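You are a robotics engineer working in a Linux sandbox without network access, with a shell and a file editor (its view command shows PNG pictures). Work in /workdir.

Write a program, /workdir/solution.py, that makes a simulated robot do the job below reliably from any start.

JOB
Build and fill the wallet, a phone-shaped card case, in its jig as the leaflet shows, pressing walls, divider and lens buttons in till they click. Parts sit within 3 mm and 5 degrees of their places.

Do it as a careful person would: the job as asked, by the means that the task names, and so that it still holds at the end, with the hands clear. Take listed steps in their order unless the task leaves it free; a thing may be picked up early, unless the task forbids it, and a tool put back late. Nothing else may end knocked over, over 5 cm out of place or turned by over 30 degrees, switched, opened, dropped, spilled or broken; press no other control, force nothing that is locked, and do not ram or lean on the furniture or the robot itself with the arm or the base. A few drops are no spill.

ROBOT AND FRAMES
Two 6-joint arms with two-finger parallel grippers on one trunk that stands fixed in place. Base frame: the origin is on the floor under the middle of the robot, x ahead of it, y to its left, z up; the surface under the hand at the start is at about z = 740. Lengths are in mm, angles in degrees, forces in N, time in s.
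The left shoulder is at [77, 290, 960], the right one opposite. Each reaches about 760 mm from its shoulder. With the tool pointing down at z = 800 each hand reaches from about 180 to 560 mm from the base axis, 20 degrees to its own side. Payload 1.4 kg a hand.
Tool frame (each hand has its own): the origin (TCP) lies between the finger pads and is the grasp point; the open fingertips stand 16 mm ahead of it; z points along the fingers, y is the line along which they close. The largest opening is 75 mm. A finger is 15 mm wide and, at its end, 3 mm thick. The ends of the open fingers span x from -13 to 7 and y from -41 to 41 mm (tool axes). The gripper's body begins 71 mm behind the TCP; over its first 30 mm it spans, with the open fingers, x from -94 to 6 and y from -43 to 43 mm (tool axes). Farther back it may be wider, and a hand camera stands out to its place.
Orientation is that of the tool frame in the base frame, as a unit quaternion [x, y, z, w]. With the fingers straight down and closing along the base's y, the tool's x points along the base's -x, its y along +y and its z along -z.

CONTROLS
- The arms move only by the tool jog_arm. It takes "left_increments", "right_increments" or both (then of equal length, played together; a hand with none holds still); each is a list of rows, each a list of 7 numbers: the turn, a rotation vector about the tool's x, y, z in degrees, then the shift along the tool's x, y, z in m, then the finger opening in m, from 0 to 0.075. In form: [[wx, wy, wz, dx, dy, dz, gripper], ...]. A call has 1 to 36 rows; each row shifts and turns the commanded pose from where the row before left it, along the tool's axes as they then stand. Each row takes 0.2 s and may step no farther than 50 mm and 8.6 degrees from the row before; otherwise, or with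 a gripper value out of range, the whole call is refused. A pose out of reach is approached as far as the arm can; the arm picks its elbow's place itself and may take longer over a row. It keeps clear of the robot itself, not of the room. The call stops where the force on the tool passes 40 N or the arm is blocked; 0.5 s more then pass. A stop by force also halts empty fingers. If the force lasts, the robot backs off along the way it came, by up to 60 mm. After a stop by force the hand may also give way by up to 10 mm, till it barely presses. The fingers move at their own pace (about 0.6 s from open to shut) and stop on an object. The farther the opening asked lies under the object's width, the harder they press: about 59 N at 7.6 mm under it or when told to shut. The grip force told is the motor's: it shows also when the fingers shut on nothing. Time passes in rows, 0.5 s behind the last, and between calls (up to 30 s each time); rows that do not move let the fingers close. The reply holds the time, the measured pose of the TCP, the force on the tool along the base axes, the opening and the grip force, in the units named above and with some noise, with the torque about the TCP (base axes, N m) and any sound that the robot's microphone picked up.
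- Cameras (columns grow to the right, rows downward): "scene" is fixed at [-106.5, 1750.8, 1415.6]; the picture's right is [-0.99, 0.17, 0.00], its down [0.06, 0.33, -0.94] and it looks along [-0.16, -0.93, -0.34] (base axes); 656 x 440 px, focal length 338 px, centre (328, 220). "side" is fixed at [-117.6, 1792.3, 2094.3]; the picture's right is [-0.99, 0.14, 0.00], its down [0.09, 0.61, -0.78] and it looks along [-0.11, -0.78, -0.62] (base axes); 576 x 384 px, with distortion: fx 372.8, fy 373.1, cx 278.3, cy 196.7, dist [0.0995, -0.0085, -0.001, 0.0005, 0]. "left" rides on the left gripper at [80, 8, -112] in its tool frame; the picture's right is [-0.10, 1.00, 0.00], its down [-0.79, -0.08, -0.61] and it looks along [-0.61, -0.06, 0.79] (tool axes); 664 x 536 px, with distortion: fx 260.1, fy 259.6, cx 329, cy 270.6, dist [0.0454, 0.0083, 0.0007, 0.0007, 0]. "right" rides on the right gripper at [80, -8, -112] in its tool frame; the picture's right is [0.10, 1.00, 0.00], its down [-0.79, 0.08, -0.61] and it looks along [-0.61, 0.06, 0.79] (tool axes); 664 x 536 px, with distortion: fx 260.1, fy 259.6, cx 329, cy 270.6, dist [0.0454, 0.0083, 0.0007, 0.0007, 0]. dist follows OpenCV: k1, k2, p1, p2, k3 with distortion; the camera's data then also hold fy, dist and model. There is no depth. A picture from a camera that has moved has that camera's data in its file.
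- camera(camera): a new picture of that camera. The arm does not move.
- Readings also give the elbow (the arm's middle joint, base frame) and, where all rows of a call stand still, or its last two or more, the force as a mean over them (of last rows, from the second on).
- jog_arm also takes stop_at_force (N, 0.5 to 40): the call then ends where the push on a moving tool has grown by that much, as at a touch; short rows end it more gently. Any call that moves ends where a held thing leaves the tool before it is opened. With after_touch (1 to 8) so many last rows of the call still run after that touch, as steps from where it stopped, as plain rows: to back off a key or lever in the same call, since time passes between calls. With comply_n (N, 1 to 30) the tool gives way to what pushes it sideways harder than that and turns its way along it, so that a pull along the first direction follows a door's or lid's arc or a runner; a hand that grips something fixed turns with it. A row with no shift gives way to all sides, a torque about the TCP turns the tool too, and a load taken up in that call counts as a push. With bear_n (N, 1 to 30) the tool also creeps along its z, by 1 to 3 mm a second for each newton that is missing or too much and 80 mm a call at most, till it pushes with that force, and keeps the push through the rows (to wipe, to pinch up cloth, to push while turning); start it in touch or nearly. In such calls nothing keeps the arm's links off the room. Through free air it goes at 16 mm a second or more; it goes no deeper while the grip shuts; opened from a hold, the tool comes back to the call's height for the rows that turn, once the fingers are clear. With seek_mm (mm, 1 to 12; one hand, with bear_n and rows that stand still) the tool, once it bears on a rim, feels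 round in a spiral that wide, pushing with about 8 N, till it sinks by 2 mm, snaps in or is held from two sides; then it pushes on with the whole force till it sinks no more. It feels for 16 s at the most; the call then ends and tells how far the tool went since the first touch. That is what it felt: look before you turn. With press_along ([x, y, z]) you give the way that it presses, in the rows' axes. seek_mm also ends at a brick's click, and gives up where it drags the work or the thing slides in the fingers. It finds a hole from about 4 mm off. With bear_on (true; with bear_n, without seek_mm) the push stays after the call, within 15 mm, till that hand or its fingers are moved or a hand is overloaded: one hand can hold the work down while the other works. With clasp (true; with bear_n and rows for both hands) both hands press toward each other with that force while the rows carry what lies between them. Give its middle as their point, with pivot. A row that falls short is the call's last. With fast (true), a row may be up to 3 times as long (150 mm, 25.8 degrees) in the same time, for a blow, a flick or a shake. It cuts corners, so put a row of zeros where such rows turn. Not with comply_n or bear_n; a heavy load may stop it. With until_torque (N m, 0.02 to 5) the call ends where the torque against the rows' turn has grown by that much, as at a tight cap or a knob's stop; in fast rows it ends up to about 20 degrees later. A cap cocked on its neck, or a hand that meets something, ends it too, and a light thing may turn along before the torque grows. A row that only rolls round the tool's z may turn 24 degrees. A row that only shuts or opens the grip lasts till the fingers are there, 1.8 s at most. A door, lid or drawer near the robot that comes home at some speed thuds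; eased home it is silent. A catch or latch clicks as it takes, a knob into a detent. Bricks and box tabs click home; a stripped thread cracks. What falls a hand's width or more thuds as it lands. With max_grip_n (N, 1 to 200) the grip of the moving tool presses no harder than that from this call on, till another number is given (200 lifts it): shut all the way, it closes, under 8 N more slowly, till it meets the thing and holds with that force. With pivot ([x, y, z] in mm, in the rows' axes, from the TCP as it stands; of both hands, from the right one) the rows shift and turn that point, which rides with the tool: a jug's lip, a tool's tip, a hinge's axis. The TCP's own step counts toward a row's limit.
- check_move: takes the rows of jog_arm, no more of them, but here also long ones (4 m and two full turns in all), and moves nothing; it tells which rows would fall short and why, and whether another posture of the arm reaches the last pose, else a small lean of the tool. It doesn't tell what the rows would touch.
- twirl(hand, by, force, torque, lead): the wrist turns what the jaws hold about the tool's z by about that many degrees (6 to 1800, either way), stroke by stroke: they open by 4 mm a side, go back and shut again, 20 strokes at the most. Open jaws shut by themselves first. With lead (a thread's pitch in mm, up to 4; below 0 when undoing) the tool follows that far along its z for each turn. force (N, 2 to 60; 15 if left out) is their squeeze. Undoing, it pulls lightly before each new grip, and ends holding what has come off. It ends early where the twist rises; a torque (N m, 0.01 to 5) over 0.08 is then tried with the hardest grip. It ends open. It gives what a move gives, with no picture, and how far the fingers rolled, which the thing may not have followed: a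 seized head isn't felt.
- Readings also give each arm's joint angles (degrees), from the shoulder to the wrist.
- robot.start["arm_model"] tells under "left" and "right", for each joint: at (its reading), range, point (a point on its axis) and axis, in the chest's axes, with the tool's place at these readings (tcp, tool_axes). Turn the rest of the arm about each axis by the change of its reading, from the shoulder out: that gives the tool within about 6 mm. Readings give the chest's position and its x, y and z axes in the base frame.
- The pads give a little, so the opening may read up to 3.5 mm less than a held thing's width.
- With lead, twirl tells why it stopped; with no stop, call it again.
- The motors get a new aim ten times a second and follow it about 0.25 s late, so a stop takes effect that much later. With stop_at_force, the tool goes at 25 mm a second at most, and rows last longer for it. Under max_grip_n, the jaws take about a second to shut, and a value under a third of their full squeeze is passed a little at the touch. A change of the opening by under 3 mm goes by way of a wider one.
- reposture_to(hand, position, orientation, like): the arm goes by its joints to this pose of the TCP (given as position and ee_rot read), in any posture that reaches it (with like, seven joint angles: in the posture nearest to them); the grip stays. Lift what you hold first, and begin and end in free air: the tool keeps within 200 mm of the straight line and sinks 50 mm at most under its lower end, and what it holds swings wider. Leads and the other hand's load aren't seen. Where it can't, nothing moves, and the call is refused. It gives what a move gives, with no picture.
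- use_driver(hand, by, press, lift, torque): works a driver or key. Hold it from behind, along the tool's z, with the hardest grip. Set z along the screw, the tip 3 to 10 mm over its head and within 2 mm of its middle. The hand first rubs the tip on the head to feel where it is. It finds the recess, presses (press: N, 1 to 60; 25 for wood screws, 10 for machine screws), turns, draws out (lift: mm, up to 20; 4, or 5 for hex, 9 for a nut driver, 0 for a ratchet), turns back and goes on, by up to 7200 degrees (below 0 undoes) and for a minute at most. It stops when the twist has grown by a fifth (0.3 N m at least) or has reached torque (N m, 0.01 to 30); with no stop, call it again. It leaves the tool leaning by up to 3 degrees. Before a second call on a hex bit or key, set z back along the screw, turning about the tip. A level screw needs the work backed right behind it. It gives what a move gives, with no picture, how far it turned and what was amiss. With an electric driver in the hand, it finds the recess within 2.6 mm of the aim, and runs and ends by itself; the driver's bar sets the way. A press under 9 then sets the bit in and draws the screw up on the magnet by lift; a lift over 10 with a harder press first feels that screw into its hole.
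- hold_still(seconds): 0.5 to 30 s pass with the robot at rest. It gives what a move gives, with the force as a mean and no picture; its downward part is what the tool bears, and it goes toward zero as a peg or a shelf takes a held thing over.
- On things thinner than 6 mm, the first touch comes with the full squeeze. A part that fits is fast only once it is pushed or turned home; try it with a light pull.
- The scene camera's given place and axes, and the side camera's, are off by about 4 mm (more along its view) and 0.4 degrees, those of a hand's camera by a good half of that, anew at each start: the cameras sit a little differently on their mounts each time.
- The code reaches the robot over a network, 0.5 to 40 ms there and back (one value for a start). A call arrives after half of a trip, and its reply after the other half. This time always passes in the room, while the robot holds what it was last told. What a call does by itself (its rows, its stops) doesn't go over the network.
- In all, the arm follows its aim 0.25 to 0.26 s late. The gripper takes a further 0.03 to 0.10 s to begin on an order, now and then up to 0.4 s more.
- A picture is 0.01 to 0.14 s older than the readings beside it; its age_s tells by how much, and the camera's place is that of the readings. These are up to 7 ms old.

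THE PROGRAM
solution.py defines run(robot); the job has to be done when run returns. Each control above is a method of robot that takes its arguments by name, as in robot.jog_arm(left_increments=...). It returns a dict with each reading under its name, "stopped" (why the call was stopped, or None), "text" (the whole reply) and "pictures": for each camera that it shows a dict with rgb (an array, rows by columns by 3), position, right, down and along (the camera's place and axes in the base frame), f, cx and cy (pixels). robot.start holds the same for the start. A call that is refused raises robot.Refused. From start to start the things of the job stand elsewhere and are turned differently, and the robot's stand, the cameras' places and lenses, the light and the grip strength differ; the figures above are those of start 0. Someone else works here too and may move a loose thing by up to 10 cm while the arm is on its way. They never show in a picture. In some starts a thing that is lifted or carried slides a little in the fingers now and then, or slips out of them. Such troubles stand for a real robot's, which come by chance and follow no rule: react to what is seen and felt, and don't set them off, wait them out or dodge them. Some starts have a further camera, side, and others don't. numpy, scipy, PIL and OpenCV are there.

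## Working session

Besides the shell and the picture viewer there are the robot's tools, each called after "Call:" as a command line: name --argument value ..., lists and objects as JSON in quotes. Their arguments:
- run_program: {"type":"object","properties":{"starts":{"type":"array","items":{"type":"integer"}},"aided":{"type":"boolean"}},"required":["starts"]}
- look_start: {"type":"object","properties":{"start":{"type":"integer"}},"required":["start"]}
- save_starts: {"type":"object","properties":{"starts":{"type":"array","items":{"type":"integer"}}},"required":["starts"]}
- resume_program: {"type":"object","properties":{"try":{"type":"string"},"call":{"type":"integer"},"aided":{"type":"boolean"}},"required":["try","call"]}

Start 0 reads:
clock: 0.0
left_position: [305.6, 134.1, 1007.9]
left_ee_rot: [-0.002, 1.0, -0.003, -0.001]
left_force: [0.1, 0.4, -0.1]
left_ft_torque: [0.03, 0.06, 0.01]
left_finger_gap: 75.0
left_finger_force: 0.1
left_joint angles: [29.6, 13.8, 0.0, 82.7, 83.4, 89.7, 29.8]
left_elbow: [132.0, 258.7, 1216.0]
right_position: [310.5, -122.1, 963.0]
right_ee_rot: [-0.002, 1.0, 0.004, 0.003]
right_force: [-0.4, 0.8, -0.4]
right_ft_torque: [0.02, -0.01, -0.01]
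right_finger_gap: 75.0
right_finger_force: 0.1
right_joint angles: [31.0, 15.4, 0.0, 90.9, 73.3, 89.8, 30.8]
right_elbow: [136.7, -254.0, 1214.9]
chest position: [-0.0, 0.0, 960.1]
chest axes: [[1.0, 0.0004, 0.0], [-0.0004, 1.0, 0.0], [0.0, 0.0, 1.0]]
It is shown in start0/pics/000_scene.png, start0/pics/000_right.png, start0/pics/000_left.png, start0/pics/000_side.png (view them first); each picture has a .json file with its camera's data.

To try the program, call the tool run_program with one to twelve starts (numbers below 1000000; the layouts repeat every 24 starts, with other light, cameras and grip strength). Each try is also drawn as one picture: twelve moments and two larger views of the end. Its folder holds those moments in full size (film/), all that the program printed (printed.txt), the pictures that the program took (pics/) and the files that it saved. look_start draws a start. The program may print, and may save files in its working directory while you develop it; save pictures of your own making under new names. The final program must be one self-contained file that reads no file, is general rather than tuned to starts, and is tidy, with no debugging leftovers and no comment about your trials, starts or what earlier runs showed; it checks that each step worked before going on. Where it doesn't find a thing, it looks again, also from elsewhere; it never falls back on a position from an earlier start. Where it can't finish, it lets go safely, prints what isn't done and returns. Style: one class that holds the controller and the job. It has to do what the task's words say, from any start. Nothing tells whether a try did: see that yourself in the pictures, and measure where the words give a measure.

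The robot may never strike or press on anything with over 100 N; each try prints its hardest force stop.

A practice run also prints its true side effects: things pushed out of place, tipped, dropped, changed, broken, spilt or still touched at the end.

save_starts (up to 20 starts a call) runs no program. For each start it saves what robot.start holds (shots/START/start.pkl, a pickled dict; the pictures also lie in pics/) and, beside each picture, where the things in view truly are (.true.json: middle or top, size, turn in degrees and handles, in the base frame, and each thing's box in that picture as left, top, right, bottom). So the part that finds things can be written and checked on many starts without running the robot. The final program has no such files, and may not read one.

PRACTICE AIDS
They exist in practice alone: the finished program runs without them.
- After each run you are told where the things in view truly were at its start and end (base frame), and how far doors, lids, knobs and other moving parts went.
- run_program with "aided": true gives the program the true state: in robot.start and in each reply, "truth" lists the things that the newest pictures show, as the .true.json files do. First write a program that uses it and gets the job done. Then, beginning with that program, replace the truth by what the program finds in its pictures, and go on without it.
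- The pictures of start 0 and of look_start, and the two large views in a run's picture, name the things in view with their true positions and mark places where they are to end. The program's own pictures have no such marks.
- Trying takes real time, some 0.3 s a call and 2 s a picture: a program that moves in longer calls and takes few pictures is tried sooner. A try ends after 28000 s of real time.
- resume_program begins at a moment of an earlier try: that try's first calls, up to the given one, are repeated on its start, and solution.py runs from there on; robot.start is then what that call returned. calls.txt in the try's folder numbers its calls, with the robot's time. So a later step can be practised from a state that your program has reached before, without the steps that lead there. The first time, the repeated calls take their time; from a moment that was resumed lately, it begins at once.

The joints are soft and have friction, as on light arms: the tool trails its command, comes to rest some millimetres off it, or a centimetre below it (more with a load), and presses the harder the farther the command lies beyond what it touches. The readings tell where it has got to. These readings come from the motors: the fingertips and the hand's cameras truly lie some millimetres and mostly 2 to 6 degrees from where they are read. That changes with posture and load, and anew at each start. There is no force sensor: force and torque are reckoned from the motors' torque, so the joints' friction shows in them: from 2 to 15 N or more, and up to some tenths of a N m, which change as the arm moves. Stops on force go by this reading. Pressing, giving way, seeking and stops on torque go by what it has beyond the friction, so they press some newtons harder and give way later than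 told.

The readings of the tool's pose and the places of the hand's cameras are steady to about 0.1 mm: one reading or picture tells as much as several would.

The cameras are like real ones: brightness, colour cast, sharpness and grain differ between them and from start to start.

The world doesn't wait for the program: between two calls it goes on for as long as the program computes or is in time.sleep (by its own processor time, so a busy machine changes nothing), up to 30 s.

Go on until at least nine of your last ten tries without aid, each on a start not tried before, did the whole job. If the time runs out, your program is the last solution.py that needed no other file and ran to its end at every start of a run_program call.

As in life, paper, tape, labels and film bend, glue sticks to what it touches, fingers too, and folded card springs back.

```bash
cd /workdir; ls -laR . | head -60; cat start0/pics/*.json; nproc; free -g
```

```text
.:
total 16
drwxr-xr-x  4 agent agent 4096 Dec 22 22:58 .
drwxr-xr-x 22 root  root  4096 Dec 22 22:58 ..
drwxr-xr-x  2 agent agent 4096 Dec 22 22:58 pics
drwxr-xr-x  3 agent agent 4096 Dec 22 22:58 start0

./pics:
total 8
drwxr-xr-x 2 agent agent 4096 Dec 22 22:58 .
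drwxr-xr-x 4 agent agent 4096 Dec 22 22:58 ..

./start0:
total 12
drwxr-xr-x 3 agent agent 4096 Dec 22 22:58 .
drwxr-xr-x 4 agent agent 4096 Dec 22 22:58 ..
drwxr-xr-x 2 agent agent 4096 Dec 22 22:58 pics

./start0/pics:
total 1756
drwxr-xr-x 2 agent agent   4096 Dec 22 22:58 .
drwxr-xr-x 3 agent agent   4096 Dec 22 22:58 ..
-rw-r--r-- 1 agent agent    273 Jan  1  1970 000_left.json
-rw-r--r-- 1 agent agent 513338 Jan  1  1970 000_left.png
-rw-r--r-- 1 agent agent    274 Jan  1  1970 000_right.json
-rw-r--r-- 1 agent agent 533242 Jan  1  1970 000_right.png
-rw-r--r-- 1 agent agent    196 Jan  1  1970 000_scene.json
-rw-r--r-- 1 agent agent 357815 Jan  1  1970 000_scene.png
-rw-r--r-- 1 agent agent    275 Jan  1  1970 000_side.json
-rw-r--r-- 1 agent agent 356601 Jan  1  1970 000_side.png
{"position": [225.6, 142.5, 1120.4], "right": [0.0939, 0.9956, -0.005], "down": [0.7878, -0.0712, 0.6118], "along": [0.6087, -0.0613, -0.791], "f": 260.1, "cx": 329.0, "cy": 270.6, "fy": 259.6, "dist": [0.0454, 0.0083, 0.0007, 0.0007, 0], "model": "radial", "age_s": 0.131}{"position": [230.5, -130.7, 1074.2], "right": [-0.1021, 0.9947, 0.0082], "down": [0.7831, 0.0753, 0.6174], "along": [0.6135, 0.0695, -0.7867], "f": 260.1, "cx": 329.0, "cy": 270.6, "fy": 259.6, "dist": [0.0454, 0.0083, 0.0007, 0.0007, 0], "model": "radial", "age_s": 0.123}{"position": [-106.5, 1750.8, 1415.6], "right": [-0.9863, 0.165, 0.0], "down": [0.0554, 0.3312, -0.9419], "along": [-0.1555, -0.929, -0.3358], "f": 338.4, "cx": 328.0, "cy": 220.0, "age_s": 0.125}{"position": [-117.6, 1792.3, 2094.3], "right": [-0.9905, 0.1374, 0.0], "down": [0.0852, 0.614, -0.7847], "along": [-0.1078, -0.7772, -0.6199], "f": 372.8, "cx": 278.3, "cy": 196.7, "fy": 373.1, "dist": [0.0995, -0.0085, -0.001, 0.0005, 0], "model": "radial",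 "age_s": 0.123}2
               total        used        free      shared  buff/cache   available
Mem:               3           0           3           0           0           3
Swap:              0           0           0
```

View /workdir/start0/pics/000_scene.png

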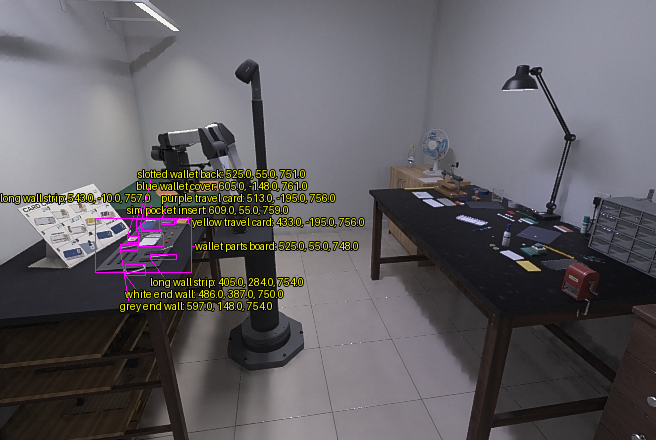

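View /workdir/start0/pics/000_right.png

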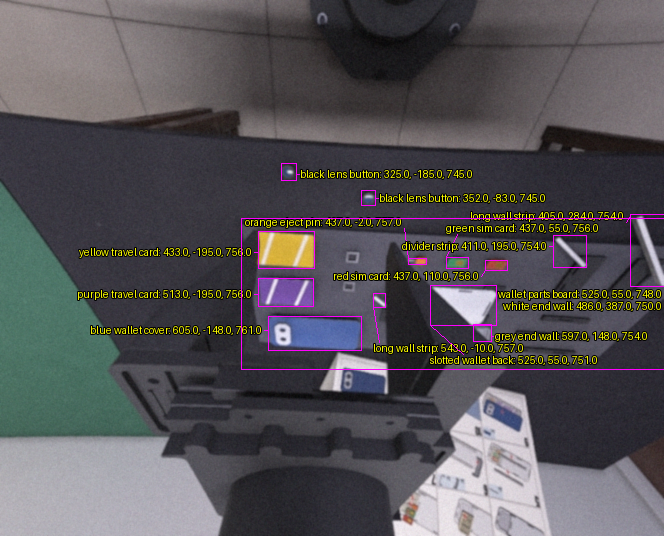

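View /workdir/start0/pics/000_left.png

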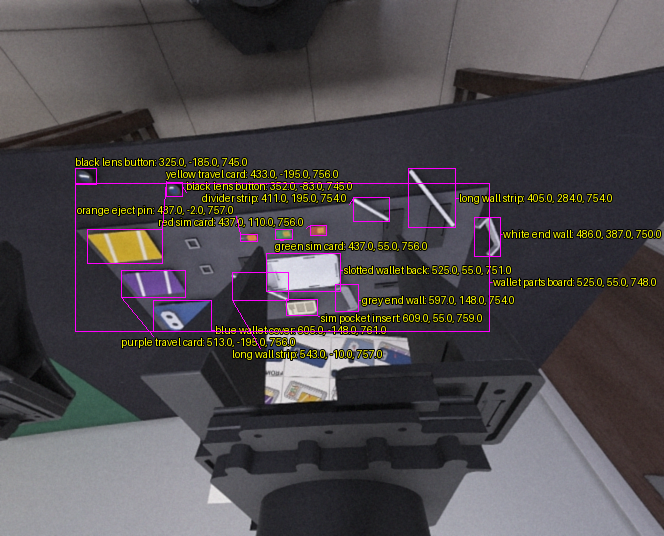

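View /workdir/start0/pics/000_side.png

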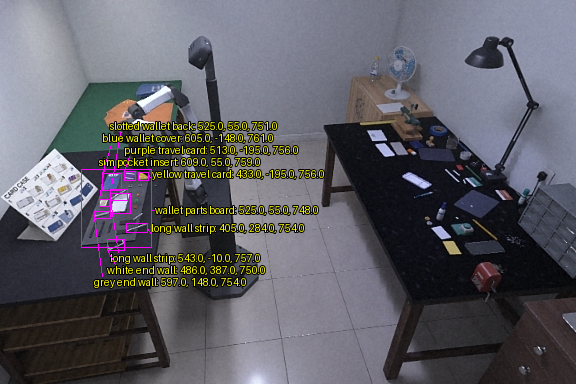

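Call:
save_starts --starts '[0,1,2,3,4,5,6,7,8,9,10,11]'

```text
shots/0: start.pkl, pics/000_scene.true.json, pics/000_right.true.json, pics/000_left.true.json, pics/000_side.true.json
shots/1: start.pkl, pics/000_scene.true.json, pics/000_right.true.json, pics/000_left.true.json, pics/000_side.true.json
shots/2: start.pkl, pics/000_scene.true.json, pics/000_right.true.json, pics/000_left.true.json, pics/000_side.true.json
shots/3: start.pkl, pics/000_scene.true.json, pics/000_right.true.json, pics/000_left.true.json, pics/000_side.true.json
shots/4: start.pkl, pics/000_scene.true.json, pics/000_right.true.json, pics/000_left.true.json, pics/000_side.true.json
shots/5: start.pkl, pics/000_scene.true.json, pics/000_right.true.json, pics/000_left.true.json, pics/000_side.true.json
shots/6: start.pkl, pics/000_scene.true.json, pics/000_right.true.json, pics/000_left.true.json, pics/000_side.true.json
shots/7: start.pkl, pics/000_scene.true.json, pics/000_right.true.json, pics/000_left.true.json, pics/000_side.true.json
shots/8: start.pkl, pics/000_scene.true.json, pics/000_right.true.json, pics/000_left.true.json, pics/000_side.true.json
shots/9: start.pkl, pics/000_scene.true.json, pics/000_right.true.json, pics/000_left.true.json, pics/000_side.true.json
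shots/10: start.pkl, pics/000_scene.true.json, pics/000_right.true.json, pics/000_left.true.json, pics/000_side.true.json
shots/11: start.pkl, pics/000_scene.true.json, pics/000_right.true.json, pics/000_left.true.json, pics/000_side.true.json
```

Call:
save_starts --starts '[12,13,14,15,16,17,18,19,20,21,22,23]'

```text
shots/12: start.pkl, pics/000_scene.true.json, pics/000_right.true.json, pics/000_left.true.json, pics/000_side.true.json
shots/13: start.pkl, pics/000_scene.true.json, pics/000_right.true.json, pics/000_left.true.json, pics/000_side.true.json
shots/14: start.pkl, pics/000_scene.true.json, pics/000_right.true.json, pics/000_left.true.json, pics/000_side.true.json
shots/15: start.pkl, pics/000_scene.true.json, pics/000_right.true.json, pics/000_left.true.json, pics/000_side.true.json
shots/16: start.pkl, pics/000_scene.true.json, pics/000_right.true.json, pics/000_left.true.json, pics/000_side.true.json
shots/17: start.pkl, pics/000_scene.true.json, pics/000_right.true.json, pics/000_left.true.json, pics/000_side.true.json
shots/18: start.pkl, pics/000_scene.true.json, pics/000_right.true.json, pics/000_left.true.json, pics/000_side.true.json
shots/19: start.pkl, pics/000_scene.true.json, pics/000_right.true.json, pics/000_left.true.json, pics/000_side.true.json
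shots/20: start.pkl, pics/000_scene.true.json, pics/000_right.true.json, pics/000_left.true.json, pics/000_side.true.json
shots/21: start.pkl, pics/000_scene.true.json, pics/000_right.true.json, pics/000_left.true.json, pics/000_side.true.json
shots/22: start.pkl, pics/000_scene.true.json, pics/000_right.true.json, pics/000_left.true.json, pics/000_side.true.json
shots/23: start.pkl, pics/000_scene.true.json, pics/000_right.true.json, pics/000_left.true.json, pics/000_side.true.json
```

```bash
cd /workdir; ls -R shots/0; cat shots/0/pics/000_left.true.json; echo; python3 -c "
import pickle
d=pickle.load(open('shots/0/start.pkl','rb'))
for k,v in d.items():
    if k=='pictures':
        for c,p in v.items(): print(c,{a:(b if a!='rgb' else b.shape) for a,b in p.items()})
    else: print(k,repr(v))
"
```

```text
shots/0:
pics
start.pkl

shots/0/pics:
000_left.json
000_left.png
000_left.true.json
000_right.json
000_right.png
000_right.true.json
000_scene.json
000_scene.png
000_scene.true.json
000_side.json
000_side.png
000_side.true.json
{"time_s": 0.0, "things": [{"name": "sim pocket insert", "centre": [609.0, 55.0, 759.0], "size": [36.0, 58.0, 6.0], "yaw": 0.0, "tilt": 0, "foot_top_z": [756.0, 762.0], "box": [286, 299, 317, 315]}, {"name": "red sim card", "centre": [437.0, 110.0, 756.0], "size": [25.0, 15.0, 1.0], "yaw": -90.0, "tilt": 0, "foot_top_z": [756.0, 757.0], "box": [310, 225, 326, 235]}, {"name": "green sim card", "centre": [437.0, 55.0, 756.0], "size": [25.0, 15.0, 1.0], "yaw": -90.0, "tilt": 0, "foot_top_z": [756.0, 757.0], "box": [275, 229, 292, 239]}, {"name": "orange eject pin", "centre": [437.0, -2.0, 757.0], "size": [26.0, 10.0, 2.0], "yaw": -90.0, "tilt": 0, "foot_top_z": [756.0, 758.0], "box": [240, 234, 257, 241]}, {"name": "yellow travel card", "centre":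 [433.0, -195.0, 756.0], "size": [86.0, 54.0, 1.0], "yaw": -90.0, "tilt": 0, "foot_top_z": [756.0, 757.0], "box": [87, 229, 162, 263]}, {"name": "purple travel card", "centre": [513.0, -195.0, 756.0], "size": [86.0, 54.0, 1.0], "yaw": -90.0, "tilt": 0, "foot_top_z": [756.0, 757.0], "box": [121, 270, 185, 297]}, {"name": "blue wallet cover", "centre": [605.0, -148.0, 761.0], "size": [162.0, 76.0, 10.0], "yaw": -90.0, "tilt": 0, "foot_top_z": [756.0, 766.0], "box": [153, 300, 211, 331]}, {"name": "long wall strip", "centre": [405.0, 284.0, 754.0], "size": [109.0, 4.0, 10.0], "yaw": -141.0, "tilt": 12, "foot_top_z": [738.0, 771.0], "box": [408, 168, 455, 227]}, {"name": "long wall strip", "centre": [543.0, -10.0, 757.0], "size": [109.0, 4.0, 10.0], "yaw": 52.0, "tilt": 4, "foot_top_z": [749.0, 766.0], "box": [232, 272, 288, 300]}, {"name": "white end wall", "centre": [486.0, 387.0, 750.0], "size": [24.0, 73.0, 10.0], "yaw": 121.0, "tilt": 30, "foot_top_z": [739.0, 760.0], "box": [474, 217, 500, 256]}, {"name": "grey end wall", "centre": [597.0, 148.0, 754.0], "size": [24.0, 73.0, 10.0], "yaw": -73.0, "tilt": 2, "foot_top_z": [748.0, 761.0], "box": [335, 284, 358, 311]}, {"name": "divider strip", "centre": [411.0, 195.0, 754.0], "size": [4.0, 63.0, 8.0], "yaw": -36.0, "tilt": 5, "foot_top_z": [747.0, 760.0], "box": [353, 197, 389, 221]}, {"name": "black lens button", "centre": [325.0, -185.0, 745.0], "size": [17.0, 17.0, 11.0], "yaw": 103.0, "tilt": 0, "foot_top_z": [740.0, 751.0], "box": [75, 168, 96, 184]}, {"name": "black lens button", "centre": [352.0, -83.0, 745.0], "size": [17.0, 17.0, 11.0], "yaw": 85.0, "tilt": 0, "foot_top_z": [740.0, 751.0], "box": [166, 182, 182, 196]}, {"name": "slotted wallet back", "centre": [525.0, 55.0, 751.0], "size": [162.0, 76.0, 4.0], "yaw":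 -90.0, "tilt": 0, "foot_top_z": [749.0, 753.0], "box": [266, 253, 340, 291]}, {"name": "wallet parts board", "centre": [525.0, 55.0, 748.0], "size": [620.0, 250.0, 16.0], "yaw": -90.0, "tilt": 0, "foot_top_z": [740.0, 756.0], "box": [75, 183, 489, 331]}]}
stopped None
text 'clock: 0.0\nleft_position: [305.6, 134.1, 1007.9]\nleft_ee_rot: [-0.002, 1.0, -0.003, -0.001]\nleft_force: [0.1, 0.4, -0.1]\nleft_ft_torque: [0.03, 0.06, 0.01]\nleft_finger_gap: 75.0\nleft_finger_force: 0.1\nleft_joint angles: [29.6, 13.8, 0.0, 82.7, 83.4, 89.7, 29.8]\nleft_elbow: [132.0, 258.7, 1216.0]\nright_position: [310.5, -122.1, 963.0]\nright_ee_rot: [-0.002, 1.0, 0.004, 0.003]\nright_force: [-0.4, 0.8, -0.4]\nright_ft_torque: [0.02, -0.01, -0.01]\nright_finger_gap: 75.0\nright_finger_force: 0.1\nright_joint angles: [31.0, 15.4, 0.0, 90.9, 73.3, 89.8, 30.8]\nright_elbow: [136.7, -254.0, 1214.9]\nchest position: [-0.0, 0.0, 960.1]\nchest axes: [[1.0, 0.0004, 0.0], [-0.0004, 1.0, 0.0], [0.0, 0.0, 1.0]]'
clock 0.0
left_position [305.6, 134.1, 1007.9]
left_ee_rot [-0.002, 1.0, -0.003, -0.001]
left_force [0.1, 0.4, -0.1]
left_ft_torque [0.03, 0.06, 0.01]
left_finger_gap 75.0
left_finger_force 0.1
left_joint angles [29.6, 13.8, 0.0, 82.7, 83.4, 89.7, 29.8]
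left_elbow [132.0, 258.7, 1216.0]
right_position [310.5, -122.1, 963.0]
right_ee_rot [-0.002, 1.0, 0.004, 0.003]
right_force [-0.4, 0.8, -0.4]
right_ft_torque [0.02, -0.01, -0.01]
right_finger_gap 75.0
right_finger_force 0.1
right_joint angles [31.0, 15.4, 0.0, 90.9, 73.3, 89.8, 30.8]
right_elbow [136.7, -254.0, 1214.9]
chest position [-0.0, 0.0, 960.1]
chest axes [[1.0, 0.0004, 0.0], [-0.0004, 1.0, 0.0], [0.0, 0.0, 1.0]]
scene {'position': array([-106.5, 1750.8, 1415.6]), 'right': array([-0.9863,  0.165 ,  0.    ]), 'down': array([ 0.0554,  0.3312, -0.9419]), 'along': array([-0.1555, -0.929 , -0.3358]), 'f': 338.4, 'cx': 328.0, 'cy': 220.0, 'age_s': 0.125, 'rgb': (440, 656, 3)}
right {'position': array([ 230.5, -130.7, 1074.2]), 'right': array([-0.1021,  0.9947,  0.0082]), 'down': array([0.7831, 0.0753, 0.6174]), 'along': array([ 0.6135,  0.0695, -0.7867]), 'f': 260.1, 'cx': 329.0, 'cy': 270.6, 'fy': 259.6, 'dist': array([0.0454, 0.0083, 0.0007, 0.0007, 0.    ]), 'model': 'radial', 'age_s': 0.123, 'rgb': (536, 664, 3)}
left {'position': array([ 225.6,  142.5, 1120.4]), 'right': array([ 0.0939,  0.9956, -0.005 ]), 'down': array([ 0.7878, -0.0712,  0.6118]), 'along': array([ 0.6087, -0.0613, -0.791 ]), 'f': 260.1, 'cx': 329.0, 'cy': 270.6, 'fy': 259.6, 'dist': array([0.0454, 0.0083, 0.0007, 0.0007, 0.    ]), 'model': 'radial', 'age_s': 0.131, 'rgb': (536, 664, 3)}
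side {'position': array([-117.6, 1792.3, 2094.3]), 'right': array([-0.9905,  0.1374,  0.    ]), 'down': array([ 0.0852,  0.614 , -0.7847]), 'along': array([-0.1078, -0.7772, -0.6199]), 'f': 372.8, 'cx': 278.3, 'cy': 196.7, 'fy': 373.1, 'dist': array([ 0.0995, -0.0085, -0.001 ,  0.0005,  0.    ]), 'model': 'radial', 'age_s': 0.123, 'rgb': (384, 576, 3)}
arm_model {'left': {'at': [29.63, 13.79, 0.0, 82.7, 83.39, 89.66, 29.76], 'range': [[-148.0, 173.0], [-88.0, 118.0], [0.0, 0.0], [2.0, 175.0], [-88.0, 88.0], [2.0, 178.0], [-118.0, 118.0]], 'point': [[60.0, 300.0, -40.9], [77.4, 290.1, 0.0], [77.4, 290.1, 0.0], [132.1, 259.0, 256.4], [349.6, 135.3, 288.3], [384.1, 115.7, 214.4], [349.7, 135.0, 179.0]], 'axis': [[0.0, 0.0, -1.0], [0.4943, 0.8693, 0.0], [0.0, 0.0, 0.0], [0.4943, 0.8693, 0.0], [0.4943, 0.8693, 0.0], [0.8693, -0.4943, 0.0021], [0.0011, 0.0062, 1.0]], 'slides': [False, False, False, False, False, False, False], 'tcp': [305.5, 134.1, 48.1], 'tool_axes': [[-1.0, -0.0023, 0.0011], [-0.0023, 1.0, -0.0062], [-0.0011, -0.0062, -1.0]]}, 'right': {'at': [31.03, 15.39, 0.0, 90.85, 73.26, 89.79, 30.83], 'range': [[-148.0, 173.0], [-88.0, 118.0], [0.0, 0.0], [2.0, 175.0], [-88.0, 88.0], [2.0, 178.0], [-118.0, 118.0]], 'point': [[60.0, -300.0, -40.9], [77.1, -289.7, 0.0], [77.1, -289.7, 0.0], [137.1, -253.6, 254.5], [353.1, -123.7, 243.6], [387.5, -103.0, 170.0], [353.9, -123.1, 134.3]], 'axis': [[0.0, 0.0, 1.0], [-0.5155, 0.8569, 0.0], [0.0, 0.0, 0.0], [-0.5155, 0.8569, 0.0], [-0.5155, 0.8569, 0.0], [-0.8569, -0.5155, -0.0088], [0.0056, 0.0077, -1.0]], 'slides': [False, False, False, False, False, False, False], 'tcp': [310.6, -122.2, 3.1], 'tool_axes': [[-1.0, -0.0035, -0.0056], [-0.0036, 1.0, 0.0077], [0.0056, 0.0077, -1.0]]}}
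```

```bash
cd /workdir; python3 -c "
import json,glob,pickle
for s in range(24):
    T={}
    for f in sorted(glob.glob(f'shots/{s}/pics/*.true.json')):
        for t in json.load(open(f))['things']:
            T[(t['name'],tuple(t['centre']))]=t
    d=pickle.load(open(f'shots/{s}/start.pkl','rb'))
    print('---',s,d['left_position'],d['right_position'],d['chest position'],list(d['pictures']),[ (round(d['pictures'][c]['f']),d['pictures'][c]['rgb'].shape) for c in ('left','right')])
    import numpy as np
    b=[t for t in T.values() if 'board' in t['name']][0]
    a=np.radians(b['yaw']); R=np.array([[np.cos(a),np.sin(a)],[-np.sin(a),np.cos(a)]])
    print('  board',b['centre'],b['yaw'])
    if s<6:
      for k,t in sorted(T.items()):
        q=R@(np.array(t['centre'][:2])-b['centre'][:2])
        print('   %-20s'%t['name'],t['centre'],'uv',q.round(0),'yaw',t['yaw'],'tilt',t['tilt'],t['foot_top_z'])
"
```

```text
--- 0 [305.6, 134.1, 1007.9] [310.5, -122.1, 963.0] [-0.0, 0.0, 960.1] ['scene', 'right', 'left', 'side'] [(260, (536, 664, 3)), (260, (536, 664, 3))]
  board [525.0, 55.0, 748.0] -90.0
   black lens button    [325.0, -185.0, 745.0] uv [ 240. -200.] yaw 103.0 tilt 0 [740.0, 751.0]
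   black lens button    [352.0, -83.0, 745.0] uv [ 138. -173.] yaw 85.0 tilt 0 [740.0, 751.0]
   blue wallet cover    [605.0, -148.0, 761.0] uv [203.  80.] yaw -90.0 tilt 0 [756.0, 766.0]
   divider strip        [411.0, 195.0, 754.0] uv [-140. -114.] yaw -36.0 tilt 5 [747.0, 760.0]
   green sim card       [437.0, 55.0, 756.0] uv [ -0. -88.] yaw -90.0 tilt 0 [756.0, 757.0]
   grey end wall        [597.0, 148.0, 754.0] uv [-93.  72.] yaw -73.0 tilt 2 [748.0, 761.0]
   long wall strip      [405.0, 284.0, 754.0] uv [-229. -120.] yaw -141.0 tilt 12 [738.0, 771.0]
   long wall strip      [543.0, -10.0, 757.0] uv [65. 18.] yaw 52.0 tilt 4 [749.0, 766.0]
   orange eject pin     [437.0, -2.0, 757.0] uv [ 57. -88.] yaw -90.0 tilt 0 [756.0, 758.0]
   purple travel card   [513.0, -195.0, 756.0] uv [250. -12.] yaw -90.0 tilt 0 [756.0, 757.0]
   red sim card         [437.0, 110.0, 756.0] uv [-55. -88.] yaw -90.0 tilt 0 [756.0, 757.0]
   sim pocket insert    [609.0, 55.0, 759.0] uv [ 0. 84.] yaw 0.0 tilt 0 [756.0, 762.0]
   slotted wallet back  [525.0, 55.0, 751.0] uv [0. 0.] yaw -90.0 tilt 0 [749.0, 753.0]
   wallet parts board   [525.0, 55.0, 748.0] uv [0. 0.] yaw -90.0 tilt 0 [740.0, 756.0]
   white end wall       [486.0, 387.0, 750.0] uv [-332.  -39.] yaw 121.0 tilt 30 [739.0, 760.0]
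   yellow travel card   [433.0, -195.0, 756.0] uv [250. -92.] yaw -90.0 tilt 0 [756.0, 757.0]
--- 1 [263.0, 68.4, 1011.5] [317.6, -232.4, 962.4] [0.2, -0.0, 960.0] ['scene', 'right', 'left', 'side'] [(260, (536, 664, 3)), (260, (536, 664, 3))]
  board [425.0, -95.0, 748.0] -90.0
   black lens button    [352.0, -270.0, 754.0] uv [175. -73.] yaw -46.0 tilt 0 [749.0, 760.0]
   black lens button    [404.0, -191.0, 754.0] uv [ 96. -21.] yaw -107.0 tilt 0 [749.0, 760.0]
   blue wallet cover    [505.0, -298.0, 761.0] uv [203.  80.] yaw -90.0 tilt 0 [756.0, 766.0]
   divider strip        [404.0, 38.0, 753.0] uv [-133.  -21.] yaw 54.0 tilt 0 [749.0, 757.0]
   green sim card       [337.0, -95.0, 756.0] uv [ -0. -88.] yaw -90.0 tilt 0 [756.0, 757.0]
   grey end wall        [547.0, -21.0, 753.0] uv [-74. 122.] yaw 97.0 tilt 10 [744.0, 761.0]
   long wall strip      [451.0, -127.0, 759.0] uv [32. 26.] yaw -76.0 tilt 0 [753.0, 764.0]
   long wall strip      [465.0, 21.0, 754.0] uv [-116.   40.] yaw -91.0 tilt 86 [749.0, 759.0]
   orange eject pin     [337.0, -153.0, 757.0] uv [ 58. -88.] yaw -90.0 tilt 0 [756.0, 758.0]
   purple travel card   [413.0, -345.0, 756.0] uv [250. -12.] yaw -90.0 tilt 0 [756.0, 757.0]
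   red sim card         [337.0, -40.0, 756.0] uv [-55. -88.] yaw -90.0 tilt 0 [756.0, 757.0]
   sim pocket insert    [509.0, -95.0, 759.0] uv [ 0. 84.] yaw 0.0 tilt 0 [756.0, 762.0]
   slotted wallet back  [425.0, -95.0, 751.0] uv [0. 0.] yaw -90.0 tilt 0 [749.0, 753.0]
   wallet parts board   [425.0, -95.0, 748.0] uv [0. 0.] yaw -90.0 tilt 0 [740.0, 756.0]
   white end wall       [540.0, 150.0, 755.0] uv [-245.  115.] yaw 132.0 tilt 16 [742.0, 768.0]
   yellow travel card   [333.0, -345.0, 756.0] uv [250. -92.] yaw -90.0 tilt 0 [756.0, 757.0]
--- 2 [261.4, 82.7, 999.9] [328.1, -219.3, 962.6] [-0.2, 0.1, 959.9] ['scene', 'right', 'left', 'side'] [(260, (536, 664, 3)), (260, (536, 664, 3))]
  board [525.0, -95.0, 748.0] -90.0
   black lens button    [481.0, -147.0, 755.0] uv [ 52. -44.] yaw -99.0 tilt 3 [749.0, 761.0]
   black lens button    [607.0, 33.0, 754.0] uv [-128.   82.] yaw 171.0 tilt 0 [749.0, 760.0]
   blue wallet cover    [605.0, -298.0, 761.0] uv [203.  80.] yaw -90.0 tilt 0 [756.0, 766.0]
   divider strip        [659.0, -165.0, 749.0] uv [ 70. 134.] yaw -180.0 tilt 99 [740.0, 758.0]
   green sim card       [437.0, -95.0, 756.0] uv [ -0. -88.] yaw -90.0 tilt 0 [756.0, 757.0]
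   grey end wall        [353.0, -80.0, 744.0] uv [ -15. -172.] yaw 45.0 tilt 6 [738.0, 751.0]
   long wall strip      [435.0, 91.0, 758.0] uv [-186.  -90.] yaw 76.0 tilt 2 [752.0, 765.0]
   long wall strip      [494.0, 242.0, 750.0] uv [-337.  -31.] yaw 51.0 tilt 11 [738.0, 762.0]
   orange eject pin     [437.0, -153.0, 757.0] uv [ 58. -88.] yaw -90.0 tilt 0 [756.0, 758.0]
   purple travel card   [513.0, -345.0, 756.0] uv [250. -12.] yaw -90.0 tilt 0 [756.0, 757.0]
   red sim card         [437.0, -40.0, 756.0] uv [-55. -88.] yaw -90.0 tilt 0 [756.0, 757.0]
   sim pocket insert    [609.0, -95.0, 759.0] uv [ 0. 84.] yaw 0.0 tilt 0 [756.0, 762.0]
   slotted wallet back  [525.0, -95.0, 751.0] uv [0. 0.] yaw -90.0 tilt 0 [749.0, 753.0]
   wallet parts board   [525.0, -95.0, 748.0] uv [0. 0.] yaw -90.0 tilt 0 [740.0, 756.0]
   white end wall       [579.0, 146.0, 755.0] uv [-241.   54.] yaw -179.0 tilt 3 [748.0, 762.0]
   yellow travel card   [433.0, -345.0, 756.0] uv [250. -92.] yaw -90.0 tilt 0 [756.0, 757.0]
--- 3 [271.8, 35.5, 963.2] [311.0, -244.4, 962.4] [0.1, 0.1, 960.0] ['scene', 'right', 'left', 'side'] [(260, (536, 664, 3)), (260, (536, 664, 3))]
  board [375.0, -45.0, 748.0] -90.0
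   black lens button    [217.0, -207.0, 745.0] uv [ 162. -158.] yaw 160.0 tilt 0 [740.0, 751.0]
   black lens button    [347.0, -410.0, 745.0] uv [365. -28.] yaw -74.0 tilt 0 [740.0, 751.0]
   blue wallet cover    [455.0, -248.0, 761.0] uv [203.  80.] yaw -90.0 tilt 0 [756.0, 766.0]
   divider strip        [479.0, 261.0, 753.0] uv [-306.  104.] yaw 159.0 tilt 0 [749.0, 757.0]
   green sim card       [287.0, -45.0, 756.0] uv [ -0. -88.] yaw -90.0 tilt 0 [756.0, 757.0]
   grey end wall        [229.0, -92.0, 748.0] uv [  47. -146.] yaw -51.0 tilt 10 [737.0, 759.0]
   long wall strip      [229.0, 49.0, 751.0] uv [ -94. -146.] yaw -175.0 tilt 8 [738.0, 764.0]
   long wall strip      [407.0, 278.0, 751.0] uv [-323.   32.] yaw -54.0 tilt 8 [738.0, 764.0]
   orange eject pin     [287.0, -103.0, 757.0] uv [ 58. -88.] yaw -90.0 tilt 0 [756.0, 758.0]
   purple travel card   [363.0, -295.0, 756.0] uv [250. -12.] yaw -90.0 tilt 0 [756.0, 757.0]
   red sim card         [287.0, 10.0, 756.0] uv [-55. -88.] yaw -90.0 tilt 0 [756.0, 757.0]
   sim pocket insert    [459.0, -45.0, 759.0] uv [ 0. 84.] yaw 0.0 tilt 0 [756.0, 762.0]
   slotted wallet back  [375.0, -45.0, 751.0] uv [0. 0.] yaw -90.0 tilt 0 [749.0, 753.0]
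   wallet parts board   [375.0, -45.0, 748.0] uv [0. 0.] yaw -90.0 tilt 0 [740.0, 756.0]
   white end wall       [465.0, 31.0, 753.0] uv [-76.  90.] yaw -130.0 tilt 6 [747.0, 760.0]
   yellow travel card   [283.0, -295.0, 756.0] uv [250. -92.] yaw -90.0 tilt 0 [756.0, 757.0]
--- 4 [269.0, 46.5, 1002.3] [310.5, -318.7, 962.2] [-0.0, -0.0, 960.1] ['scene', 'right', 'left', 'side'] [(260, (536, 664, 3)), (260, (536, 664, 3))]
  board [525.0, -95.0, 748.0] -90.0
   black lens button    [457.0, -461.0, 745.0] uv [366. -68.] yaw 114.0 tilt 0 [740.0, 751.0]
   black lens button    [673.0, 19.0, 745.0] uv [-114.  148.] yaw 76.0 tilt 0 [740.0, 751.0]
   blue wallet cover    [605.0, -298.0, 761.0] uv [203.  80.] yaw -90.0 tilt 0 [756.0, 766.0]
   green sim card       [437.0, -95.0, 756.0] uv [ -0. -88.] yaw -90.0 tilt 0 [756.0, 757.0]
   grey end wall        [575.0, 226.0, 751.0] uv [-321.   50.] yaw -169.0 tilt 13 [738.0, 763.0]
   long wall strip      [363.0, -62.0, 750.0] uv [ -33. -162.] yaw -165.0 tilt 7 [738.0, 761.0]
   long wall strip      [412.0, 41.0, 753.0] uv [-136. -113.] yaw -167.0 tilt 4 [744.0, 761.0]
   orange eject pin     [437.0, -153.0, 757.0] uv [ 58. -88.] yaw -90.0 tilt 0 [756.0, 758.0]
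   purple travel card   [513.0, -345.0, 756.0] uv [250. -12.] yaw -90.0 tilt 0 [756.0, 757.0]
   red sim card         [437.0, -40.0, 756.0] uv [-55. -88.] yaw -90.0 tilt 0 [756.0, 757.0]
   sim pocket insert    [609.0, -95.0, 759.0] uv [ 0. 84.] yaw 0.0 tilt 0 [756.0, 762.0]
   slotted wallet back  [525.0, -95.0, 751.0] uv [0. 0.] yaw -90.0 tilt 0 [749.0, 753.0]
   wallet parts board   [525.0, -95.0, 748.0] uv [0. 0.] yaw -90.0 tilt 0 [740.0, 756.0]
   white end wall       [544.0, 134.0, 757.0] uv [-229.   19.] yaw -145.0 tilt 11 [747.0, 767.0]
   yellow travel card   [433.0, -345.0, 756.0] uv [250. -92.] yaw -90.0 tilt 0 [756.0, 757.0]
--- 5 [266.9, 54.1, 963.1] [347.6, -188.1, 962.6] [-0.0, -0.0, 960.0] ['scene', 'right', 'left', 'side'] [(260, (536, 664, 3)), (260, (536, 664, 3))]
  board [375.0, -45.0, 748.0] -90.0
   black lens button    [308.0, 49.0, 754.0] uv [-94. -67.] yaw 68.0 tilt 0 [749.0, 760.0]
   black lens button    [313.0, 88.0, 754.0] uv [-133.  -62.] yaw 151.0 tilt 0 [749.0, 760.0]
   blue wallet cover    [455.0, -248.0, 761.0] uv [203.  80.] yaw -90.0 tilt 0 [756.0, 766.0]
   divider strip        [204.0, -23.0, 744.0] uv [ -22. -171.] yaw 80.0 tilt 0 [740.0, 748.0]
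   green sim card       [287.0, -45.0, 756.0] uv [ -0. -88.] yaw -90.0 tilt 0 [756.0, 757.0]
   grey end wall        [345.0, 245.0, 754.0] uv [-290.  -30.] yaw 138.0 tilt 8 [745.0, 763.0]
   long wall strip      [219.0, 239.0, 750.0] uv [-284. -156.] yaw -5.0 tilt 7 [738.0, 762.0]
   long wall strip      [394.0, 115.0, 757.0] uv [-160.   19.] yaw -135.0 tilt 5 [748.0, 765.0]
   orange eject pin     [287.0, -103.0, 757.0] uv [ 58. -88.] yaw -90.0 tilt 0 [756.0, 758.0]
   purple travel card   [363.0, -295.0, 756.0] uv [250. -12.] yaw -90.0 tilt 0 [756.0, 757.0]
   red sim card         [287.0, 10.0, 756.0] uv [-55. -88.] yaw -90.0 tilt 0 [756.0, 757.0]
   sim pocket insert    [459.0, -45.0, 759.0] uv [ 0. 84.] yaw 0.0 tilt 0 [756.0, 762.0]
   slotted wallet back  [375.0, -45.0, 751.0] uv [0. 0.] yaw -90.0 tilt 0 [749.0, 753.0]
   wallet parts board   [375.0, -45.0, 748.0] uv [0. 0.] yaw -90.0 tilt 0 [740.0, 756.0]
   white end wall       [356.0, -53.0, 758.0] uv [  8. -19.] yaw -85.0 tilt 6 [751.0, 764.0]
   yellow travel card   [283.0, -295.0, 756.0] uv [250. -92.] yaw -90.0 tilt 0 [756.0, 757.0]
--- 6 [300.9, 140.7, 1010.6] [317.3, -104.4, 962.8] [-0.0, 0.1, 960.0] ['scene', 'right', 'left', 'side'] [(260, (536, 664, 3)), (260, (536, 664, 3))]
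  board [425.0, 105.0, 748.0] -90.0
--- 7 [323.1, 86.3, 963.2] [344.4, -194.8, 962.5] [0.1, -0.0, 960.0] ['scene', 'right', 'left', 'side'] [(260, (536, 664, 3)), (260, (536, 664, 3))]
  board [475.0, -45.0, 748.0] -90.0
--- 8 [264.9, 456.7, 1019.0] [315.3, -108.2, 985.7] [0.1, -0.0, 960.0] ['scene', 'right', 'left', 'side'] [(260, (536, 664, 3)), (260, (536, 664, 3))]
  board [525.0, 55.0, 748.0] -90.0
--- 9 [316.6, 103.3, 961.9] [336.8, -206.4, 983.9] [0.0, -0.0, 959.9] ['scene', 'right', 'left', 'side'] [(260, (536, 664, 3)), (260, (536, 664, 3))]
  board [525.0, 5.0, 748.0] -90.0
--- 10 [296.5, 256.7, 962.4] [265.7, -59.5, 962.8] [-0.2, -0.1, 960.0] ['scene', 'right', 'left', 'side'] [(260, (536, 664, 3)), (260, (536, 664, 3))]
  board [425.0, 105.0, 748.0] -90.0
--- 11 [317.3, 232.9, 962.2] [284.2, -428.6, 959.7] [-0.0, -0.2, 960.0] ['scene', 'right', 'left', 'side'] [(260, (536, 664, 3)), (260, (536, 664, 3))]
  board [475.0, 55.0, 748.0] -90.0
--- 12 [316.0, 103.5, 962.9] [313.1, -113.9, 963.0] [0.0, 0.1, 960.1] ['scene', 'right', 'left', 'side'] [(260, (536, 664, 3)), (260, (536, 664, 3))]
  board [475.0, 5.0, 748.0] -90.0
--- 13 [362.5, 247.6, 962.3] [323.0, -86.3, 962.8] [-0.2, 0.0, 960.1] ['scene', 'right', 'left', 'side'] [(260, (536, 664, 3)), (260, (536, 664, 3))]
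  board [375.0, 55.0, 748.0] -90.0
--- 14 [322.3, 89.5, 963.2] [306.6, -129.7, 999.6] [-0.1, 0.1, 960.1] ['scene', 'right', 'left', 'side'] [(260, (536, 664, 3)), (260, (536, 664, 3))]
  board [375.0, 55.0, 748.0] -90.0
--- 15 [272.1, 28.8, 995.2] [279.8, -316.9, 962.3] [0.1, -0.1, 960.1] ['scene', 'right', 'left', 'side'] [(260, (536, 664, 3)), (260, (536, 664, 3))]
  board [375.0, -95.0, 748.0] -90.0
--- 16 [341.7, 197.5, 963.0] [263.5, -67.5, 986.5] [-0.1, -0.1, 959.8] ['scene', 'right', 'left', 'side'] [(260, (536, 664, 3)), (260, (536, 664, 3))]
  board [375.0, 105.0, 748.0] -90.0
--- 17 [272.4, -5.3, 964.7] [277.6, -345.7, 962.0] [0.0, -0.0, 959.8] ['scene', 'right', 'left', 'side'] [(260, (536, 664, 3)), (260, (536, 664, 3))]
  board [425.0, -95.0, 748.0] -90.0
--- 18 [273.2, 17.0, 963.6] [322.4, -231.1, 962.7] [0.1, 0.1, 960.1] ['scene', 'right', 'left', 'side'] [(260, (536, 664, 3)), (260, (536, 664, 3))]
  board [375.0, -45.0, 748.0] -90.0
--- 19 [334.6, 207.4, 962.6] [311.1, -124.3, 962.9] [0.1, 0.0, 959.9] ['scene', 'right', 'left', 'side'] [(260, (536, 664, 3)), (260, (536, 664, 3))]
  board [425.0, 55.0, 748.0] -90.0
--- 20 [352.2, 177.5, 963.2] [311.9, -118.9, 963.1] [-0.2, 0.1, 960.0] ['scene', 'right', 'left', 'side'] [(260, (536, 664, 3)), (260, (536, 664, 3))]
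  board [525.0, 55.0, 748.0] -90.0
--- 21 [280.5, 434.1, 958.7] [321.9, -229.4, 962.0] [-0.1, 0.0, 960.0] ['scene', 'right', 'left', 'side'] [(260, (536, 664, 3)), (260, (536, 664, 3))]
  board [475.0, -45.0, 748.0] -90.0
--- 22 [291.1, 416.9, 959.2] [301.6, -252.9, 1025.6] [-0.1, -0.0, 960.1] ['scene', 'right', 'left', 'side'] [(260, (536, 664, 3)), (260, (536, 664, 3))]
  board [425.0, 5.0, 748.0] -90.0
--- 23 [315.7, 104.8, 963.3] [349.5, -182.6, 962.8] [0.2, 0.1, 960.0] ['scene', 'right', 'left', 'side'] [(260, (536, 664, 3)), (260, (536, 664, 3))]
  board [375.0, 55.0, 748.0] -90.0
```

```bash
cd /workdir; python3 -c "
import json,glob,pickle
import numpy as np
for s in range(6,24):
    T={}
    for f in sorted(glob.glob(f'shots/{s}/pics/*.true.json')):
        for t in json.load(open(f))['things']:
            T[(t['name'],tuple(t['centre']))]=t
    b=[t for t in T.values() if 'board' in t['name']][0]
    a=np.radians(b['yaw']); R=np.array([[np.cos(a),np.sin(a)],[-np.sin(a),np.cos(a)]])
    print('---',s,'  board',b['centre'],b['yaw'],len(T))
    for k,t in sorted(T.items()):
        if not any(w in t['name'] for w in ('wall ','end wall','lens','divider')): continue
        q=R@(np.array(t['centre'][:2])-b['centre'][:2])
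        print('   %-6s'%t['name'][:5],[int(x) for x in t['centre']],q.round(0).astype(int),'y',int(t['yaw']),'t',t['tilt'])
" | paste -sd' ' | sed 's/--- /\n/g; s/  */ /g'
python3 -c "
from PIL import Image
im=Image.open('shots/0/pics/000_scene.png').crop((0,150,220,310)).resize((1320,960),Image.LANCZOS); im.save('/tmp/a.png')
"
```

```text
6 board [425.0, 105.0, 748.0] -90.0 16 black [277, 130, 745] [ -25 -148] y -110 t 0 black [279, -260, 745] [ 365 -146] y 1 t 0 divid [533, 407, 753] [-302 108] y 83 t 0 grey [437, 342, 757] [-237 12] y 179 t 0 long [330, 423, 751] [-318 -95] y -132 t 8 long [469, 138, 754] [-33 44] y 97 t 99 white [548, 333, 752] [-228 123] y -138 t 20 
7 board [475.0, -45.0, 748.0] -90.0 16 black [398, 101, 754] [-146 -77] y 147 t 0 black [637, -338, 745] [293 162] y -137 t 0 divid [443, 261, 753] [-306 -32] y -90 t 0 grey [468, 156, 757] [-201 -7] y -118 t 11 long [363, 57, 753] [-102 -112] y -171 t 4 long [487, 46, 756] [-91 12] y -170 t 3 white [533, 245, 753] [-290 58] y 94 t 6 
8 board [525.0, 55.0, 748.0] -90.0 16 black [393, -83, 748] [ 138 -132] y 134 t 63 black [453, 204, 754] [-149 -72] y 92 t 0 divid [390, 174, 750] [-119 -135] y 116 t 17 grey [590, 336, 755] [-281 65] y -47 t 5 long [550, 187, 755] [-132 25] y -97 t 1 long [663, 96, 745] [-41 138] y 88 t 0 white [347, 41, 744] [ 14 -178] y 27 t 6 
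9 board [525.0, 5.0, 748.0] -90.0 16 black [327, -260, 745] [ 265 -198] y 85 t 0 black [335, -179, 745] [ 184 -190] y -85 t 0 divid [552, -58, 757] [63 27] y 40 t 10 grey [638, 275, 753] [-270 113] y -95 t 10 long [390, 103, 751] [ -98 -135] y -117 t 8 long [429, 344, 750] [-339 -96] y 83 t 7 white [503, 50, 758] [-45 -22] y 166 t 6 
10 board [425.0, 105.0, 748.0] -90.0 16 black [345, 6, 754] [ 99 -80] y 66 t 0 black [518, 226, 754] [-121 93] y 110 t 0 divid [331, 225, 753] [-120 -94] y -141 t 0 grey [258, 307, 744] [-202 -167] y -74 t 6 long [312, 424, 751] [-319 -113] y 152 t 8 long [530, 409, 752] [-304 105] y -84 t 5 white [413, 359, 753] [-254 -12] y -16 t 6 
11 board [475.0, 55.0, 748.0] -90.0 16 black [560, 136, 754] [-81 85] y -169 t 0 black [607, 2, 748] [ 53 132] y -162 t 59 divid [298, 145, 744] [ -90 -177] y -140 t 0 grey [447, 377, 750] [-322 -28] y -154 t 11 long [422, -37, 751] [ 92 -53] y 92 t 90 long [580, 299, 751] [-244 105] y 98 t 90 white [342, 356, 748] [-301 -133] y -146 t 8 
12 board [475.0, 5.0, 748.0] -90.0 16 black [314, -12, 745] [ 17 -161] y -149 t 0 black [466, -61, 756] [66 -9] y -42 t 0 divid [372, 154, 751] [-149 -103] y 110 t 90 grey [530, 94, 755] [-89 55] y 126 t 4 long [471, 311, 752] [-306 -4] y 90 t 5 long [543, 301, 753] [-296 68] y -95 t 4 white [290, 195, 744] [-190 -185] y -33 t 6 
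13 board [375.0, 55.0, 748.0] -90.0 16 black [185, 66, 745] [ -11 -190] y -106 t 0 black [211, 135, 745] [ -80 -164] y 94 t 0 divid [359, 2, 755] [ 53 -16] y 140 t 0 grey [414, 282, 756] [-227 39] y 1 t 8 long [402, 109, 759] [-54 27] y -109 t 0 long [525, 278, 742] [-223 150] y -79 t 90 white [240, 393, 744] [-338 -135] y 119 t 6 
14 board [375.0, 55.0, 748.0] -90.0 16 black [197, 118, 745] [ -63 -178] y 61 t 0 black [320, -69, 754] [124 -55] y 71 t 0 divid [383, 293, 758] [-238 8] y -15 t 0 grey [260, 215, 753] [-160 -115] y 39 t 8 long [345, 156, 756] [-101 -30] y 58 t 3 long [496, 210, 754] [-155 121] y -94 t 0 white [392, 6, 757] [49 17] y -148 t 5 
15 board [375.0, -95.0, 748.0] -90.0 16 black [317, -94, 754] [ -1 -58] y -3 t 0 black [507, -76, 747] [-19 132] y -37 t 27 divid [400, -53, 758] [-42 25] y 124 t 0 grey [238, 23, 749] [-118 -137] y -58 t 11 long [340, 71, 757] [-166 -35] y -34 t 5 long [468, 19, 754] [-114 93] y -114 t 0 white [197, -117, 744] [ 22 -178] y 161 t 6 
16 board [375.0, 105.0, 748.0] -90.0 16 black [318, -6, 754] [111 -57] y -72 t 0 black [318, 206, 754] [-101 -57] y -176 t 0 divid [470, 164, 753] [-59 95] y -84 t 0 grey [344, 405, 753] [-300 -31] y -26 t 9 long [195, 378, 745] [-273 -180] y -122 t 0 long [226, 57, 748] [ 48 -149] y -127 t 97 white [388, 217, 753] [-112 13] y -78 t 6 
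17 board [425.0, -95.0, 748.0] -90.0 16 black [257, -393, 745] [ 298 -168] y -158 t 0 black [379, -183, 758] [ 88 -46] y 36 t 0 divid [388, 4, 753] [-99 -37] y -93 t 0 grey [337, 102, 758] [-197 -88] y -8 t 6 long [282, 133, 745] [-228 -143] y 101 t 0 long [433, -145, 759] [50 8] y -109 t 0 white [290, -183, 749] [ 88 -135] y 180 t 20 
18 board [375.0, -45.0, 748.0] -90.0 16 black [319, -68, 754] [ 23 -56] y -101 t 0 black [382, 114, 754] [-159 7] y 157 t 0 divid [324, 62, 753] [-107 -51] y -176 t 0 grey [255, 153, 754] [-198 -120] y -32 t 6 long [197, 18, 745] [ -63 -178] y 81 t 0 long [344, 183, 758] [-228 -31] y -46 t 2 white [385, -96, 758] [51 10] y 73 t 6 
19 board [425.0, 55.0, 748.0] -90.0 16 black [274, -70, 745] [ 125 -151] y 91 t 0 black [346, 152, 754] [-97 -79] y -178 t 0 divid [278, 106, 744] [ -51 -147] y -2 t 0 grey [324, 356, 753] [-301 -101] y 150 t 11 long [426, 283, 754] [-228 1] y -89 t 0 long [541, 325, 753] [-270 116] y -109 t 100 white [522, 152, 753] [-97 97] y 135 t 6 
20 board [525.0, 55.0, 748.0] -90.0 16 black [351, 4, 745] [ 51 -174] y -149 t 0 black [357, -49, 745] [ 104 -168] y -3 t 0 divid [344, 133, 744] [ -78 -181] y 153 t 0 grey [583, 194, 755] [-139 58] y 122 t 4 long [481, 140, 755] [-85 -44] y -111 t 90 long [526, 309, 751] [-254 1] y 89 t 90 white [512, 8, 758] [ 47 -13] y 3 t 3 
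21 board [475.0, -45.0, 748.0] -90.0 16 black [379, 89, 754] [-134 -96] y 163 t 0 black [508, -130, 758] [85 33] y -112 t 0 divid [513, 157, 751] [-202 38] y -8 t 90 grey [581, 24, 753] [-69 106] y -93 t 6 long [285, 190, 745] [-235 -190] y -95 t 0 long [394, 324, 745] [-369 -81] y -130 t 0 white [587, 166, 755] [-211 112] y -16 t 6 
22 board [425.0, 5.0, 748.0] -90.0 16 black [257, 5, 745] [ 0 -168] y 23 t 0 black [368, -346, 745] [351 -57] y 84 t 0 divid [353, 120, 753] [-115 -72] y 67 t 0 grey [294, 227, 751] [-222 -131] y 79 t 14 long [398, -19, 757] [ 24 -27] y -126 t 6 long [556, 237, 751] [-232 131] y 65 t 8 white [273, 60, 748] [ -55 -152] y 64 t 8 
23 board [375.0, 55.0, 748.0] -90.0 16 black [233, -56, 748] [ 111 -142] y 74 t 92 black [297, 158, 754] [-103 -78] y -170 t 0 divid [526, 162, 744] [-107 151] y 177 t 0 grey [354, 348, 755] [-293 -21] y -38 t 3 long [403, 119, 757] [-64 28] y 21 t 4 long [454, 308, 757] [-253 79] y 143 t 4 white [193, 50, 744] [ 5 -182] y -32 t 6
```

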